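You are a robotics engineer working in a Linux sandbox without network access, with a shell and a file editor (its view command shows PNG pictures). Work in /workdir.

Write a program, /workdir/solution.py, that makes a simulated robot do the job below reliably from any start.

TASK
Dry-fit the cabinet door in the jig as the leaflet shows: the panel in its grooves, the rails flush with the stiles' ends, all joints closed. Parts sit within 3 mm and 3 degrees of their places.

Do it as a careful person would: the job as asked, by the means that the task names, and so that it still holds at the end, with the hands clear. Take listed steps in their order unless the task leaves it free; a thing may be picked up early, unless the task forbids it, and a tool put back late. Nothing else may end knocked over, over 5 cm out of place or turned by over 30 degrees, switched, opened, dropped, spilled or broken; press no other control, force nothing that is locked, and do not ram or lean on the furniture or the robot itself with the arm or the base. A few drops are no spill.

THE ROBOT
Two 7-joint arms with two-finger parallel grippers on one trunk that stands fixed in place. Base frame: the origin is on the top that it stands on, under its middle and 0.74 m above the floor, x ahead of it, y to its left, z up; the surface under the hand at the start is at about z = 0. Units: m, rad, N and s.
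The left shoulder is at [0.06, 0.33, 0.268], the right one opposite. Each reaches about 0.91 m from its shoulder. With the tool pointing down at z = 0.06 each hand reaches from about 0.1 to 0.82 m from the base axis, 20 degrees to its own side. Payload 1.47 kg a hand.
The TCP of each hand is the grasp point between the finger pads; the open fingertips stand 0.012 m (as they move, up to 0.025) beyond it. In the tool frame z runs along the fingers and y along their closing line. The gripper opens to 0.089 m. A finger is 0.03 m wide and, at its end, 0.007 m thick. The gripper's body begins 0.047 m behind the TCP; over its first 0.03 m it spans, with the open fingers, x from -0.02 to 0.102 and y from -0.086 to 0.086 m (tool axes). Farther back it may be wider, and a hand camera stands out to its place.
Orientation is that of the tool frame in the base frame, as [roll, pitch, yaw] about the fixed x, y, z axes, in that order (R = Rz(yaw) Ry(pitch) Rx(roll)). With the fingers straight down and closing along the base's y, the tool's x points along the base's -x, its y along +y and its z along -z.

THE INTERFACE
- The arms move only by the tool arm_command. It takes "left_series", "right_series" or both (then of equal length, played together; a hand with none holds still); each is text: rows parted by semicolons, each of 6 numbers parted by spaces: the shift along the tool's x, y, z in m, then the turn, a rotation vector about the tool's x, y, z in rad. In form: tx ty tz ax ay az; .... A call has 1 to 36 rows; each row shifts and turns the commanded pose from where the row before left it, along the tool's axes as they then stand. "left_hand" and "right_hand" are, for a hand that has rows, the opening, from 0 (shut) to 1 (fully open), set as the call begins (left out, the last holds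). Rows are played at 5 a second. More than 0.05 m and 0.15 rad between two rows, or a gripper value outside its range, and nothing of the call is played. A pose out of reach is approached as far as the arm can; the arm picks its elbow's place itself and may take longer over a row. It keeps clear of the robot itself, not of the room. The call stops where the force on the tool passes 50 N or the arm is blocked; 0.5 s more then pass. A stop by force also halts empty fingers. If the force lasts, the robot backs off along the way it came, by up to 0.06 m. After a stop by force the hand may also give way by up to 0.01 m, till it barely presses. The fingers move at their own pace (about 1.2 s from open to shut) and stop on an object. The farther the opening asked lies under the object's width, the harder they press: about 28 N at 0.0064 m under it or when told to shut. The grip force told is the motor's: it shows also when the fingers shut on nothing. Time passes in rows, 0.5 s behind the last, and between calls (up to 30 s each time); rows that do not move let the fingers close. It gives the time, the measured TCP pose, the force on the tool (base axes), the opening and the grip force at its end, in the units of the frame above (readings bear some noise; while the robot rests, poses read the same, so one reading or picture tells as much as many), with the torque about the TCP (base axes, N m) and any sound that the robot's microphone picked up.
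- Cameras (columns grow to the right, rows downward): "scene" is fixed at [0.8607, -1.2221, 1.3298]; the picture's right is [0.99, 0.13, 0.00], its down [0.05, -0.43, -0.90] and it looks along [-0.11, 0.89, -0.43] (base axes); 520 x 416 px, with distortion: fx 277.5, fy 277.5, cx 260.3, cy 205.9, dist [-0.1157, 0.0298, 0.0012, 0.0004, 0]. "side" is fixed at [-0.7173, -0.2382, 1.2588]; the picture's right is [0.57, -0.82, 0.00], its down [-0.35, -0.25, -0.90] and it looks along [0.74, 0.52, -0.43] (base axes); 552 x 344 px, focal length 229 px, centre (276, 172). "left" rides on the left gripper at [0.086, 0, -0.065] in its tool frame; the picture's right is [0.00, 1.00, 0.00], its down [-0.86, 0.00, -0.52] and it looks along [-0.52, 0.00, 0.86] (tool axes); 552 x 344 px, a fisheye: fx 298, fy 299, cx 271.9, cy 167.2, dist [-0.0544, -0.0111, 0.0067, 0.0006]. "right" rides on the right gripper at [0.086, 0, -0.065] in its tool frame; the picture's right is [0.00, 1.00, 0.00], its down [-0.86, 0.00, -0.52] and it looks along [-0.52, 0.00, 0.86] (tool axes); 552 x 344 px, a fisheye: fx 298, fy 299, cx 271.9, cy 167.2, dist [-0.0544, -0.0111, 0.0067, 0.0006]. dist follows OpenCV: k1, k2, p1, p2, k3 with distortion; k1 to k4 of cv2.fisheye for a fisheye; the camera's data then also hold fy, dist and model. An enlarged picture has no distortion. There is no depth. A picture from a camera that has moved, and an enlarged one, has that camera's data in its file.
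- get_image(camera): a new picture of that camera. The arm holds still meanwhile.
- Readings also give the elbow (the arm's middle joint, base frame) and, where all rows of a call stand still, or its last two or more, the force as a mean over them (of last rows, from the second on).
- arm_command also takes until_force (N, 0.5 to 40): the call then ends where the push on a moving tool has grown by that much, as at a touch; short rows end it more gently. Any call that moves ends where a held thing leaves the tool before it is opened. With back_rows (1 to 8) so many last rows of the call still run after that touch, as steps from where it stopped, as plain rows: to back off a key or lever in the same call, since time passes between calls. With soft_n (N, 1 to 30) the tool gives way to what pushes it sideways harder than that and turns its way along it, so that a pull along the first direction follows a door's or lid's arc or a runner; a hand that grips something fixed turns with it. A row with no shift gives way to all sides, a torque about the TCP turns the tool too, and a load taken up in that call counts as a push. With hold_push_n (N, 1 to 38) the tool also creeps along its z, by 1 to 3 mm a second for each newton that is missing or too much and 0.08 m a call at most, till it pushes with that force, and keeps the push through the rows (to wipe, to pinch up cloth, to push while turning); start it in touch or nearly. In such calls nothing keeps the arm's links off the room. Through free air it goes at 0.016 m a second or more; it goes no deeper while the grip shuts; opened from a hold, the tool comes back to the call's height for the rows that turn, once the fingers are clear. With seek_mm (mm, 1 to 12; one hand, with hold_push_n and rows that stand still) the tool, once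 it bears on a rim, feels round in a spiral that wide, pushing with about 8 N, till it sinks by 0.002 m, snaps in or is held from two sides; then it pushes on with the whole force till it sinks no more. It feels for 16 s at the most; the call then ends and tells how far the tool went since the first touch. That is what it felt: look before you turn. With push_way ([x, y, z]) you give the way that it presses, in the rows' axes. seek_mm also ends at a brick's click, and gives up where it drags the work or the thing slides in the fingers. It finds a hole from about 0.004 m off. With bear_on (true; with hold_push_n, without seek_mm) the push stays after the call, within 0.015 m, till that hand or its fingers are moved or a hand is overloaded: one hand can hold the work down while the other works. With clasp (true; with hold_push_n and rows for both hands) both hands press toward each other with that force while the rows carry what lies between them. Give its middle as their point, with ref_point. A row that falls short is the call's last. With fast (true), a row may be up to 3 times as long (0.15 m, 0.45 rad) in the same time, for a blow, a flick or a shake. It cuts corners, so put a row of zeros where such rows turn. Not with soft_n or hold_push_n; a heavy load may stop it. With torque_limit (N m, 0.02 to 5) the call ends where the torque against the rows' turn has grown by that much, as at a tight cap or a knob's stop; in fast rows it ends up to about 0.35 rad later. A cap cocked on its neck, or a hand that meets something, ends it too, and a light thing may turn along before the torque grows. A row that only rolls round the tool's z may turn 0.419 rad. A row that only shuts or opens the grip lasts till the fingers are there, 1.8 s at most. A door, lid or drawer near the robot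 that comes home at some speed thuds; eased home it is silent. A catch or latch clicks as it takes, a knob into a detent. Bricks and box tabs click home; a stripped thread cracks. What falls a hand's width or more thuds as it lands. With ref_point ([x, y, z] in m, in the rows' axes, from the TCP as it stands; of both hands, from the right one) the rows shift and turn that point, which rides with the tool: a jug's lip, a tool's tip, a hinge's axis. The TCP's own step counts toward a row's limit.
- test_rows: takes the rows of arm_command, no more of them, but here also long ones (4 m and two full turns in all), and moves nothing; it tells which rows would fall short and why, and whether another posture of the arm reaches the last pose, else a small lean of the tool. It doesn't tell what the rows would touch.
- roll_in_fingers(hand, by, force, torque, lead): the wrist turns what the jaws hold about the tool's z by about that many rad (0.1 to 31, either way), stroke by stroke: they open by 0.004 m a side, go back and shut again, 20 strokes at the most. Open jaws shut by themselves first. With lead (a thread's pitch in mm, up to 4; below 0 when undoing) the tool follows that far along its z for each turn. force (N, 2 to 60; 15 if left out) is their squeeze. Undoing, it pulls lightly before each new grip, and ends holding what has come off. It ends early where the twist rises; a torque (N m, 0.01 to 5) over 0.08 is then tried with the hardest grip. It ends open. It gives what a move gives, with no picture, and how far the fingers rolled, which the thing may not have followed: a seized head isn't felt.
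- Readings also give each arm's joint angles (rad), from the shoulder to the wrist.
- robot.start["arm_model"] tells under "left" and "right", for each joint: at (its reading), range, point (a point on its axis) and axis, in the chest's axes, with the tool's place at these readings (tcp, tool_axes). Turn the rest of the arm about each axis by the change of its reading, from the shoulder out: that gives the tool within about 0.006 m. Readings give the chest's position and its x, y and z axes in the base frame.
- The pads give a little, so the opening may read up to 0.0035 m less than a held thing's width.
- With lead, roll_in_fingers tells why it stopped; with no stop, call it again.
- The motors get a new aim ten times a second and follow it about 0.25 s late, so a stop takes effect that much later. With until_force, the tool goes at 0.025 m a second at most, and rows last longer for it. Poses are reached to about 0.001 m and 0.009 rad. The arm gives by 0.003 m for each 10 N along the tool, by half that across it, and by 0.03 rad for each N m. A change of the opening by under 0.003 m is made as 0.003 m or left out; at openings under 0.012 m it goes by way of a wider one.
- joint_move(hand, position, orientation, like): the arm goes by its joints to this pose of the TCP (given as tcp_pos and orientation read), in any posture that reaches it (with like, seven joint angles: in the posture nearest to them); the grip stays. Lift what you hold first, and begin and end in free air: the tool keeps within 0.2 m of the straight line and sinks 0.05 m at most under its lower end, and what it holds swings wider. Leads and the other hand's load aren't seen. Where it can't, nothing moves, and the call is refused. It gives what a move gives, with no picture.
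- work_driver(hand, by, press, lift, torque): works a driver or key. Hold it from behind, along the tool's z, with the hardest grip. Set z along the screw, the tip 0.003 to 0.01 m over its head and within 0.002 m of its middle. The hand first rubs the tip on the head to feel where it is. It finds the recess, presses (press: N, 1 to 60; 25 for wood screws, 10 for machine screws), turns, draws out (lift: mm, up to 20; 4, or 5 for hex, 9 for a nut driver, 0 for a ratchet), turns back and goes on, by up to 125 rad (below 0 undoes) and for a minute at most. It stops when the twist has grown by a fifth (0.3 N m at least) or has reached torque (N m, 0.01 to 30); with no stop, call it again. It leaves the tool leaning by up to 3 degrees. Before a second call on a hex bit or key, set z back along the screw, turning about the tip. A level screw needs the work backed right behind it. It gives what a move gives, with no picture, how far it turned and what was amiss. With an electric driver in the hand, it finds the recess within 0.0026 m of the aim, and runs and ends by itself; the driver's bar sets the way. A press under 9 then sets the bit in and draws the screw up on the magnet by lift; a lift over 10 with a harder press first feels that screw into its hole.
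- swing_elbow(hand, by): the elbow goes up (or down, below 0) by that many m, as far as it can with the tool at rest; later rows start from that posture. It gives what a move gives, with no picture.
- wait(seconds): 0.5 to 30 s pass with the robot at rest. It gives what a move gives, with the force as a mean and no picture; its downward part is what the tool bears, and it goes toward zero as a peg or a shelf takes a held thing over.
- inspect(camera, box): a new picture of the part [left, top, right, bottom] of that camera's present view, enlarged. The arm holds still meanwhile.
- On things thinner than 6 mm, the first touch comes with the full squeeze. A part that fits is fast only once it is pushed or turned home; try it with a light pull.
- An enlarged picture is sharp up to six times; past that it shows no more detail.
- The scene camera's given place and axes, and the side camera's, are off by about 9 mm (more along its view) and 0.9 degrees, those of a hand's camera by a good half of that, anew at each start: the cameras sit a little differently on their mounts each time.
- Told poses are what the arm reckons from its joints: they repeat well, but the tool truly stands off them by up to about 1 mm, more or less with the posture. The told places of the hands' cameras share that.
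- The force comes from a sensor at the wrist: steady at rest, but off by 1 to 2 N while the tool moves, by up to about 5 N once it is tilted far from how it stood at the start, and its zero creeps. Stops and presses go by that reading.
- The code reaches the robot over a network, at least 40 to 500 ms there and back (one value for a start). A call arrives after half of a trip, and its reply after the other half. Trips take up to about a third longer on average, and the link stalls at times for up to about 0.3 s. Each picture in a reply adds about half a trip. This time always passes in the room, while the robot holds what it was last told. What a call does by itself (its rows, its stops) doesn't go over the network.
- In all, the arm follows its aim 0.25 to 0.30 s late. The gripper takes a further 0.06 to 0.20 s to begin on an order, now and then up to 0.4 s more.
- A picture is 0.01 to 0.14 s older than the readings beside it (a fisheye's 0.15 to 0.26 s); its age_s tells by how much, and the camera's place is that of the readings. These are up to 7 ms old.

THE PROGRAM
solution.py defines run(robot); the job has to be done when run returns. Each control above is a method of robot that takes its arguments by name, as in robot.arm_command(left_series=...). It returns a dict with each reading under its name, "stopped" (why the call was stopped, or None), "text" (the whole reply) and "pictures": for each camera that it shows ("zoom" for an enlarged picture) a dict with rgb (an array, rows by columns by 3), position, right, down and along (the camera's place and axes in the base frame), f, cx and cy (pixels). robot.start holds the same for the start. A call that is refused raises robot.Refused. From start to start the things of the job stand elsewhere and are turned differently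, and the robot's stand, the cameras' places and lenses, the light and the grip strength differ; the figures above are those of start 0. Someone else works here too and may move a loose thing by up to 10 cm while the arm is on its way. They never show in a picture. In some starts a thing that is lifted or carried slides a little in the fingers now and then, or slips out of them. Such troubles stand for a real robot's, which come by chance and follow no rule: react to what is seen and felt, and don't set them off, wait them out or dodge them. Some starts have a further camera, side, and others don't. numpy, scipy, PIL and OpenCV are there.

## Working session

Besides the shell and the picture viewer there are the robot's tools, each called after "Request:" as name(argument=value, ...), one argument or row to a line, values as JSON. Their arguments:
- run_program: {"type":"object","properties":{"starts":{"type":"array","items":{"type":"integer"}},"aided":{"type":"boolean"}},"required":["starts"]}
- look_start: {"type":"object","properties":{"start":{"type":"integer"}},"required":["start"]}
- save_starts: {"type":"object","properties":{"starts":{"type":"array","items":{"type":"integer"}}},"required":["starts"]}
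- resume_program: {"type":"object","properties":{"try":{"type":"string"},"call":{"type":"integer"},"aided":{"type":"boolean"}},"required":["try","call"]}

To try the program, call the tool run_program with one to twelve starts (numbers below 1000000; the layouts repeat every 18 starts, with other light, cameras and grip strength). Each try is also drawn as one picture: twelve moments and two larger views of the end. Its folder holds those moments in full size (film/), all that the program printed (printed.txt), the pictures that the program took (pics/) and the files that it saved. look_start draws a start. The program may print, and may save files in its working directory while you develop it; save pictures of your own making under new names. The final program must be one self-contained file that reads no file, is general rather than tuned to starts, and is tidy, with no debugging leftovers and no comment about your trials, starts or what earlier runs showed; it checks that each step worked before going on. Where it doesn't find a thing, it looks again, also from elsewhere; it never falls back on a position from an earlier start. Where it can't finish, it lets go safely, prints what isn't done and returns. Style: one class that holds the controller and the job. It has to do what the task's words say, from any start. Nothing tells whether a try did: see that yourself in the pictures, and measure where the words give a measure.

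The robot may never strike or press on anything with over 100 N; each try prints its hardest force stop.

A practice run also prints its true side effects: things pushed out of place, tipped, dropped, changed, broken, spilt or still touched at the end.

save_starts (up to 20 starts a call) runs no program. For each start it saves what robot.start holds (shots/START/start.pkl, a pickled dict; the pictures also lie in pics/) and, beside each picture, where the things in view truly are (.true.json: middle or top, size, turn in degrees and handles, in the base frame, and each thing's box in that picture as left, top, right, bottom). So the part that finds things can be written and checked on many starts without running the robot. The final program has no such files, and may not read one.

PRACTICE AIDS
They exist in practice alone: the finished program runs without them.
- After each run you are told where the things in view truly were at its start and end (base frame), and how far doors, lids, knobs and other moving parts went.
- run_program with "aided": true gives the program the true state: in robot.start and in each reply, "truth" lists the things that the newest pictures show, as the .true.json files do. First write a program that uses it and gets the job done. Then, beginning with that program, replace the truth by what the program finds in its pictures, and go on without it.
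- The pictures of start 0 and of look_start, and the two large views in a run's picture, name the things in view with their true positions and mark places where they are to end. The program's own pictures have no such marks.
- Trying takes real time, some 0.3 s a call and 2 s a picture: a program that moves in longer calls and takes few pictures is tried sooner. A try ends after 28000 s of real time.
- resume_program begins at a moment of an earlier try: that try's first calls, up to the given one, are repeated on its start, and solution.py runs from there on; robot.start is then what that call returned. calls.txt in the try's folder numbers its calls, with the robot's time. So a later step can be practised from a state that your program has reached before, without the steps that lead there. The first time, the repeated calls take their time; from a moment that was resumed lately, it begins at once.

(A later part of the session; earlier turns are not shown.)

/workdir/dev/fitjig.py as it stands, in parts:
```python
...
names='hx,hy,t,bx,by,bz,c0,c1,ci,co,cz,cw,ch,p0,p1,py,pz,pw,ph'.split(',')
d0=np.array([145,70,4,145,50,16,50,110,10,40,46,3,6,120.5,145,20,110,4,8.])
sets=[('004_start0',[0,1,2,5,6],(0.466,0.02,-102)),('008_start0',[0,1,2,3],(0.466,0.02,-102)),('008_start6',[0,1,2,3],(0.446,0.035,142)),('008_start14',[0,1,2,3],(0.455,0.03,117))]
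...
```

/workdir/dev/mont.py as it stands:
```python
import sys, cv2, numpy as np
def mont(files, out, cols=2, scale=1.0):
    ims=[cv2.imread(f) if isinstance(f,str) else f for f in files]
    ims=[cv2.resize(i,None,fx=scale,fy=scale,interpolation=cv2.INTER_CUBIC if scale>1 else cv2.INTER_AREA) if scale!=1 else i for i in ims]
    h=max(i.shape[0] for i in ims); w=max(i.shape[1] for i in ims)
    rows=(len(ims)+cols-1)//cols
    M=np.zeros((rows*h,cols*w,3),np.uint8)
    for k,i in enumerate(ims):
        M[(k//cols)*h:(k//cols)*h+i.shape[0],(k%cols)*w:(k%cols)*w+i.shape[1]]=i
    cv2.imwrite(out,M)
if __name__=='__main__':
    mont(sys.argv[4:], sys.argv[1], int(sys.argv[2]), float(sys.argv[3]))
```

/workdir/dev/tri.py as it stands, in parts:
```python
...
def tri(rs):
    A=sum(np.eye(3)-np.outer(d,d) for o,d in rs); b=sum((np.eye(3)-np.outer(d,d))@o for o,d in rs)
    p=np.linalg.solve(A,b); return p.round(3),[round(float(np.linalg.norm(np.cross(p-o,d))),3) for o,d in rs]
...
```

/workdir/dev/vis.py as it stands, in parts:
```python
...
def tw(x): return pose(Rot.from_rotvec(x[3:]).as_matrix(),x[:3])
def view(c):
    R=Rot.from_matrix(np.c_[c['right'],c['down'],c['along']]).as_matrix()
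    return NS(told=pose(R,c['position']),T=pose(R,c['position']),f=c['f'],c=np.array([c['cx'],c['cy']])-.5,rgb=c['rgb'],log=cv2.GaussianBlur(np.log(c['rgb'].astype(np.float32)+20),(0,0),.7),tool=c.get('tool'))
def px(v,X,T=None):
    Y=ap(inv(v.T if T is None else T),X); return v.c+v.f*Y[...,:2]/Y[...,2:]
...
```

View /workdir/view/c.png

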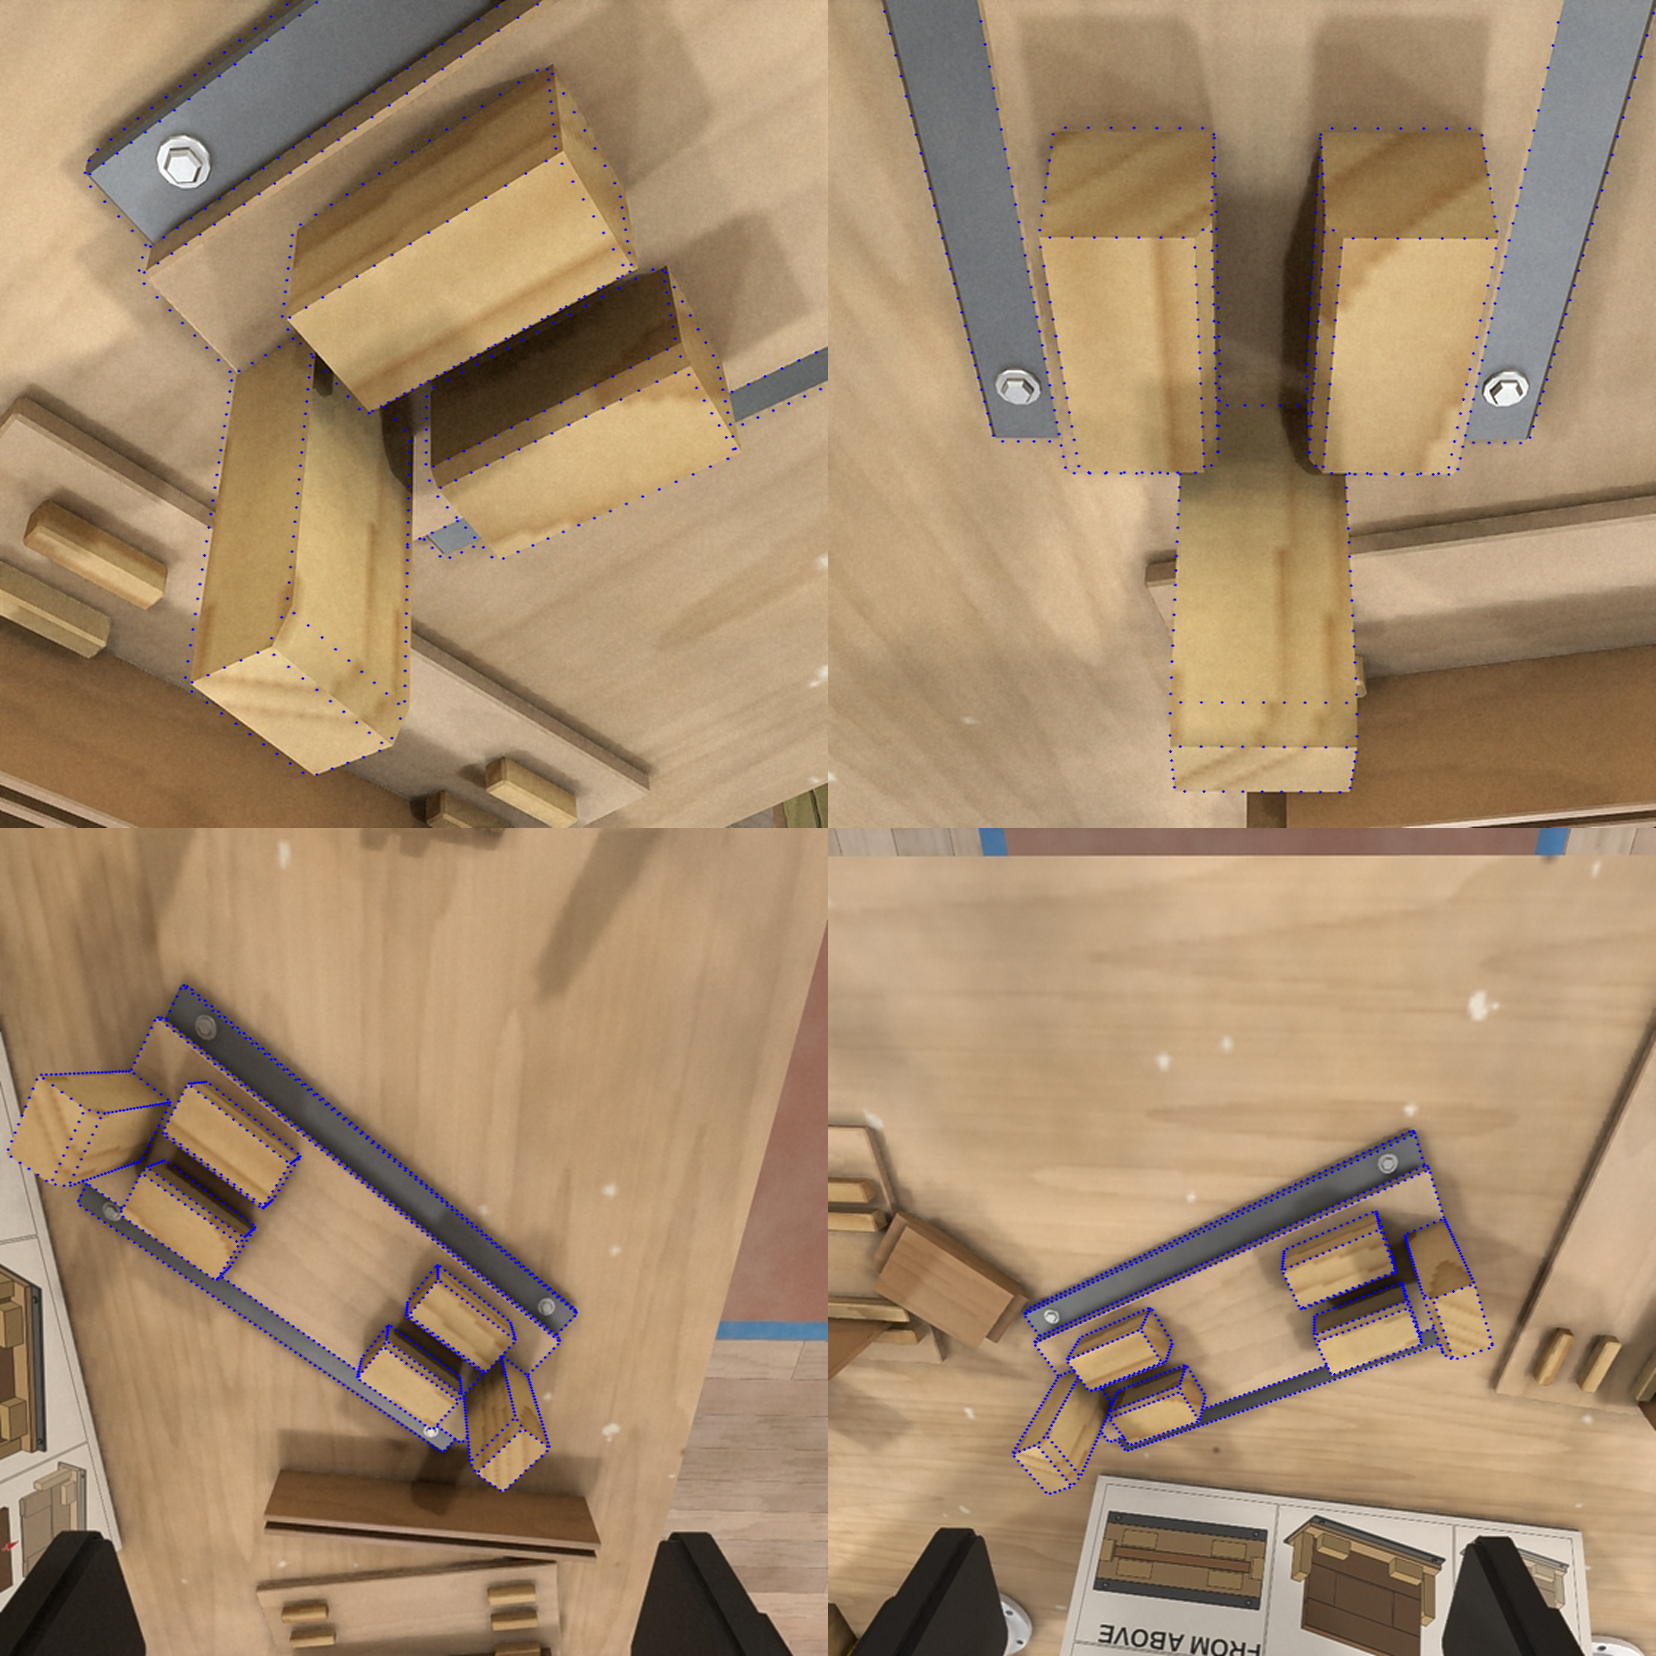

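```bash
cd /workdir/dev; sed -i 's/d0=np.array(\[145,70,4,145,50,16,50,110,10,40,46,3,6,120.5,145,20,110,4,8.\])/d0=np.array([145,70,3,145,50,20,50,110,10,40,50,3,5,120.8,145,19,110,4,8.])/' fitjig.py; python3 fitjig.py | tail -8 | head -4
cat > meas.py <<'EOF'
from vis import *
x,nd=pickle.load(open('/tmp/jigfit.pkl','rb'))
def load(r,s):
    V=[view(c) for c in pickle.load(open(f'/workdir/runs/{r}/pics.pkl','rb'))]
    for v in V: v.T=v.told@tw(x[nd+9*s+3:nd+9*s+9])
    return V
def ray(v,u,w):
    d=v.T[:3,:3]@np.r_[(np.array([u,w])-v.c)/v.f,1]; return v.T[:3,3],d/np.linalg.norm(d)
from tri import tri
V={0:load('008_start0',0),6:load('008_start6',1),14:load('008_start14',2),'c':load('004_start0',0)}
if __name__=='__main__':
    T={0:[(281,417),(331,441),(385,325)],6:[(270,417),(320,440),(374,323)],14:[(272,421),(322,445),(374,328)]}
    for s in T: print(s,'tip',tri([ray(V[s][8+i],*uv) for i,uv in enumerate(T[s])]))
    print('base6',tri([ray(V[6][8+i],*uv) for i,uv in enumerate([(285,223),(246,193),(227,287)])]))
    # ortho mosaics of bench
    ims=[]
    gx,gy=np.meshgrid(np.arange(.2,.75,.001),np.arange(.45,-.6,-.001),indexing='ij')
    for s in (0,6,14):
        X=np.stack([gx,gy,0*gx],-1); S=[]
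        for v in V[s][:8]:
            uv=px(v,X).astype(np.float32); S.append(cv2.remap(v.rgb[:,:,::-1].astype(np.float32),uv,None,1,borderValue=(np.nan,)*3))
        ims.append(np.nan_to_num(np.nanmedian(S,0)).astype(np.uint8).transpose(1,0,2))
    mont(ims,'/workdir/view/c.png',3,1)
EOF
python3 meas.py 2>/dev/null
```

```text
2 0.22537763559450497
{'hx': 144.86, 'hy': 70.11, 't': 8.61, 'bx': 145.29, 'by': 50.08, 'bz': 19.65, 'c0': 50.17, 'c1': 110.49, 'ci': 10.04, 'co': 40.21, 'cz': 50.38, 'cw': 2.86, 'ch': 4.28, 'p0': 121.47, 'p1': 145.7, 'py': 19.08, 'pz': 110.47, 'pw': 3.99, 'ph': 8.53}
[[ 0.4652  0.0197 -1.7888 -0.0016  0.0033 -0.0002 -0.0045 -0.0127  0.0039]
 [ 0.4462  0.035   2.4858  0.0041  0.0041 -0.0007 -0.003   0.0032 -0.0024]
0 tip (array([-0.004,  0.143,  0.461]), [0.002, 0.002, 0.0])
6 tip (array([-0.002,  0.144,  0.459]), [0.0, 0.001, 0.0])
14 tip (array([-0.001,  0.141,  0.46 ]), [0.002, 0.002, 0.001])
base6 (array([-0.003,  0.518,  0.459]), [0.002, 0.001, 0.003])
```

View /workdir/view/c.png

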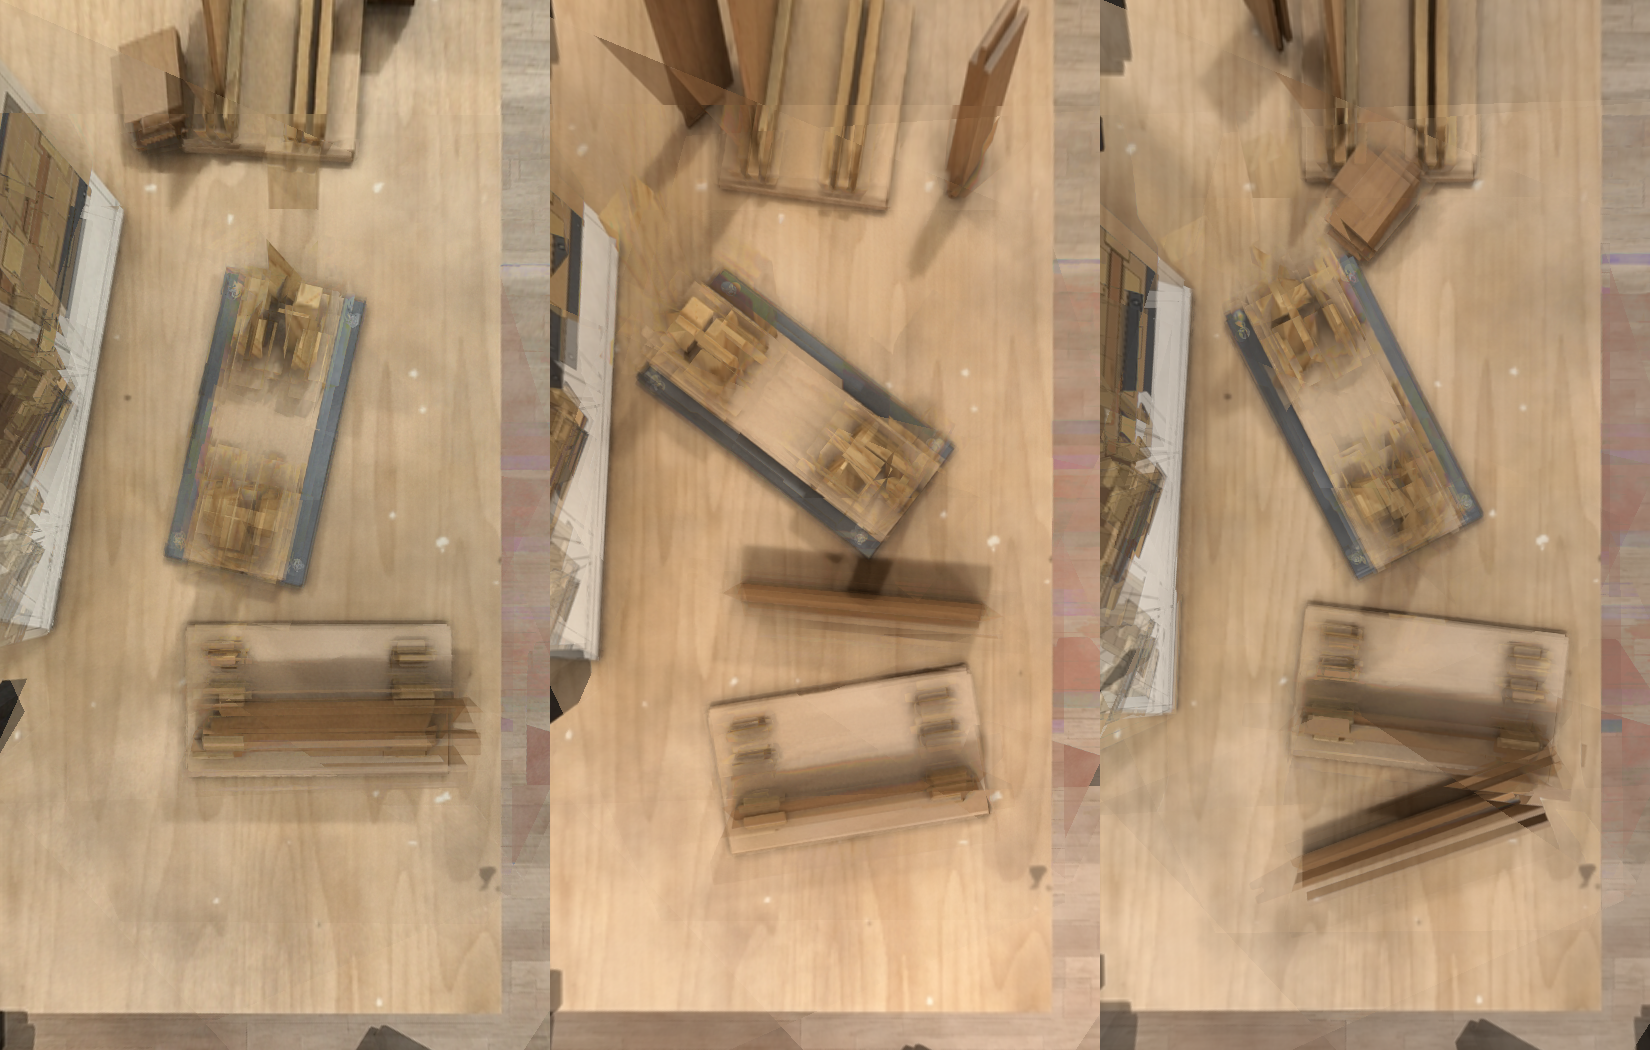

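```bash
cd /workdir; ls; ls dev runs
```

```text
dev
pics
runs
shots
solution.py
start0
view
dev:
arm_nodes.npy
base0.py
coll.py
esc.py
fitarm.py
fitjig.py
kin.py
meas.py
mont.py
sil.py
tri.py
vis.py

runs:
002_start0
003_start0
004_start0
005_start0
005_start1
005_start13
005_start2
005_start4
005_start6
006_start13
006_start3
008_start0
008_start11
008_start13
008_start14
008_start15
008_start3
008_start6
009_start14
010_start14
```

```bash
cd /workdir/dev; cat kin.py coll.py esc.py
```

```text
import numpy as np, cv2, pickle
from scipy.spatial.transform import Rotation as Rot
def zero_model(start,h):
    m=start['arm_model'][h]
    R=np.eye(3); t=np.array([0,0,0.268]); P=[];A=[]
    for i in range(7):
        p=np.array(m['point'][i]); a=np.array(m['axis'][i]); a/=np.linalg.norm(a)
        P.append(t+R@p);A.append(R@a)
        Q=Rot.from_rotvec(-a*m['at'][i]).as_matrix()
        t=t+R@(p-Q@p); R=R@Q
    T=np.eye(4); T[:3,:3]=Rot.from_matrix(R@np.array(m['tool_axes']).T).as_matrix(); T[:3,3]=t+R@m['tcp']
    return dict(P=np.array(P),A=np.array(A),T=T,lim=np.array(m['range']))
def links(m,q):
    q=np.atleast_2d(q); T=np.tile(np.eye(4),(len(q),1,1)); out=[]
    for i in range(7):
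        S=np.tile(np.eye(4),(len(q),1,1)); S[:,:3,:3]=Rot.from_rotvec(q[:,i,None]*m['A'][i]).as_matrix(); S[:,:3,3]=m['P'][i]-S[:,:3,:3]@m['P'][i]
        T=T@S; out.append(T)
    return np.stack(out,1)
def fk(m,q): return links(m,q)[0,6]@m['T']
def ik(m,T,q0,rest=None,it=80):
    q=np.array(q0,float)
    for k in range(it):
        L=links(m,q)[0]; E=L[6]@m['T']
        a=np.einsum('nij,nj->ni',L[:,:3,:3],m['A']); p=np.einsum('nij,nj->ni',L[:,:3,:3],m['P'])+L[:,:3,3]
        J=np.r_[np.cross(a,E[:3,3]-p).T,0.3*a.T]; e=np.r_[T[:3,3]-E[:3,3],0.3*Rot.from_matrix(T[:3,:3]@E[:3,:3].T).as_rotvec()]
        Ji=J.T@np.linalg.inv(J@J.T+1e-4*np.eye(6)); dq=Ji@e
        if rest is not None and k<it-15: dq+=(np.eye(7)-Ji@J)@(0.3*np.array([0,0,-q[2],0,0,0,0]))
        q=np.clip(q+dq*min(1,0.4/np.abs(dq).max()),m['lim'][:,0]+0.05,m['lim'][:,1]-0.05)
    return q,np.linalg.norm(e)
def down(yaw, lean=0.0):
    return Rot.from_euler('z',yaw).as_matrix() @ np.diag([-1.,1.,-1.]) @ Rot.from_euler('y',lean).as_matrix()
def pose(R,p):
    T=np.eye(4);T[:3,:3]=R;T[:3,3]=p;return T
def look(eye,target,side,off=0.33):
    """tool pose with the camera at eye, ray to target, tool x toward side"""
    z=np.array(target,float)-eye; z/=np.linalg.norm(z); y=np.cross(z,side); y/=np.linalg.norm(y)
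    R=np.c_[np.cross(y,z),y,z]@Rot.from_euler('y',off).as_matrix()
    return pose(R,np.array(eye)-R@[0.086,0,-0.065])
import sys; sys.path.insert(0,'dev')
from kin import *
import itertools
np.set_printoptions(precision=3,suppress=True,linewidth=170)
LINKS={1:[(0,.075,.27,.05),(0,.073,.375,.05),(0,0,.385,.047)],
 2:[(0,0,.44,.043),(0,0,.498,.042),(.047,.035,.564,.038),(.053,-.04,.56,.041)],
 3:[(.053,-.073,.56,.04),(-.026,-.072,.646,.039),(-.025,0,.642,.043),(-.025,0,.715,.043)],
 4:[(-.025,0,.745,.042),(-.025,-.05,.83,.032),(-.025,-.053,.903,.037)],
 5:[(-.025,.025,.903,.037),(-.025,-.02,.903,.037),(-.101,0,.893,.038),(-.101,0,.96,.04)],
 6:[(-.101,0,1.0,.04),(-.101,0,1.08,.04)]}
B=[]
for k,v in LINKS.items():
    v=np.array(v); B+=[np.r_[k,b] for b in v]
    for a,b in itertools.combinations(v,2):
        n=int(np.ceil(np.linalg.norm((a-b)[:3])/0.025)); B+=[np.r_[k,c] for c in np.linspace(a,b,n+1)[1:-1]]
HAND=np.array([[0,.055,-.06,.03],[0,-.055,-.06,.03],[0,.048,-.005,.02],[0,-.048,-.005,.02],[.09,0,-.07,.022],[-.045,0,-.09,.03]])
B+=[np.r_[6,-.101-h[0],h[1],1.15+h[2],h[3]] for h in HAND]
B=np.array(B); idx=B[:,0].astype(int)
st=pickle.load(open('/workdir/shots/14/start.pkl','rb')); ml=zero_model(st,'left')
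def balls(q):
    L=links(ml,q); n=B[:,1:4]*[1,-1,1]+[.06,.33,0]
    return np.concatenate([n[idx==k]@L[:,k,:3,:3].transpose(0,2,1)+L[:,k,None,:3,3] for k in range(1,7)],1),B[:,4]
def seg(X,a,b,r):
    a=np.array(a);d=np.array(b)-a; t=np.clip((X-a)@d/(d@d),0,1); return np.linalg.norm(X-a-t[...,None]*d,axis=-1)-r
def box(X,lo,hi):
    d=np.maximum(np.array(lo)-X,X-np.array(hi)); return np.linalg.norm(np.maximum(d,0),axis=-1)+np.minimum(d.max(-1),0)
def gaps(q):
    X,r=balls(q); far=np.where(idx>1,0,1)
    return np.stack([seg(X,[0,.15,.46],[0,.52,.46],.009),box(X,[-.045,.517,-1],[.045,.606,2]),seg(X,[-.0,0,.15],[-.16,0,.72],.018),seg(X,[-.11,-.04,.78],[-.11,.04,.78],.05),box(X,[-.45,.2,-1],[-.3,.47,.72]),box(X,[.08,-.27,0],[.22,.27,.265])+far,X[...,2]-.1,seg(X,[.06,.33,0],[.06,.33,.27],.08)+np.where(idx>3,0,1),box(X,[-.05,.9,-1],[.05,2,2])],-1)-r[:,None]
if __name__=='__main__':
    def show(n,q):
        g=gaps(np.array(q))[0]; print(n,g.min(0)[:3],idx[g.argmin(0)[:3]])
    for q in ([-0.656,-0.782,0.469,2.445,0.328,1.421,2.751],[-0.639,-0.775,0.431,2.485,0.333,1.368,2.649],[-0.471,-0.675,0.099,2.679,0.389,1.134,1.815],[-0.583,-0.754,0.335,2.33,0.279,1.518,2.623],[0.302,-0.677,0.105,2.361,0.087,1.438,-2.616]): show('blocked',q)
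    for s in (0,1,2,6,9,10,12,14,21,1000): show(s,pickle.load(open(f'shots/{s}/start.pkl','rb'))['left_joint angles'])
from coll import *
from scipy import ndimage
# grid over j1..j4 with links 1..4, widest path
g1=np.arange(-3.0,3.01,.075); g2=np.arange(-2.0,2.01,.06); g3=np.arange(-3,3.01,.15); g4=np.arange(0,3.11,.155)
Q=np.stack(np.meshgrid(g1,g2,g3,g4,indexing='ij'),-1).reshape(-1,4); C=np.zeros(len(Q),np.float32)
sel=[np.r_[k,b] for k in (1,2,3) for b in LINKS[k]]+[np.r_[2,.026,-.02,.5,.042],np.r_[2,.024,.018,.53,.04],np.r_[3,.014,-.036,.6,.041],np.r_[3,.014,-.036,.64,.041],np.r_[3,.014,-.072,.6,.04],np.r_[3,-.025,-.036,.645,.041],np.r_[3,-.025,0,.68,.043]]+[np.r_[3,-.025,0,z,.042] for z in (.76,.8,.85,.9)]
sel=np.array(sel); k=sel[:,0].astype(int); n=sel[:,1:4]*[1,-1,1]+[.06,.33,0]
for i in range(0,len(Q),50000):
    q=Q[i:i+50000]; L=links(ml,np.c_[q,np.zeros((len(q),3))]).astype(np.float32)
    X=np.stack([L[:,kk,:3,:3]@nn+L[:,kk,:3,3] for kk,nn in zip(k,n)],1)
    C[i:i+50000]=(np.minimum.reduce([seg(X,[0,.15,.46],[0,.52,.46],.009),box(X,[-.045,.517,-1],[.045,.606,2]),seg(X,[-.0,0,.15],[-.16,0,.72],.018),seg(X,[-.11,-.04,.78],[-.11,.04,.78],.05),box(X,[-.45,.2,-1],[-.3,.47,.72]),box(X,[.08,-.27,0],[.22,.27,.265])+(k<2),X[...,2]-.05])-sel[:,4]).min(1)
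C=C.reshape(len(g1),len(g2),len(g3),len(g4)); np.save('/tmp/C.npy',C)
def ix(q): return tuple(int(np.abs(g-v).argmin()) for g,v in zip((g1,g2,g3,g4),q))
a=ix([-.4,-1,0,2.1]); 
for th in np.arange(0,.05,.005):
    lab,_=ndimage.label(C>th,np.ones((3,3,3,3))); print(round(th,3),lab[a]>0,lab[a]==lab[ix([0,.5,0,1.3])],lab[a]==lab[ix([-2.8,-.5,2.8,1.3])])
```

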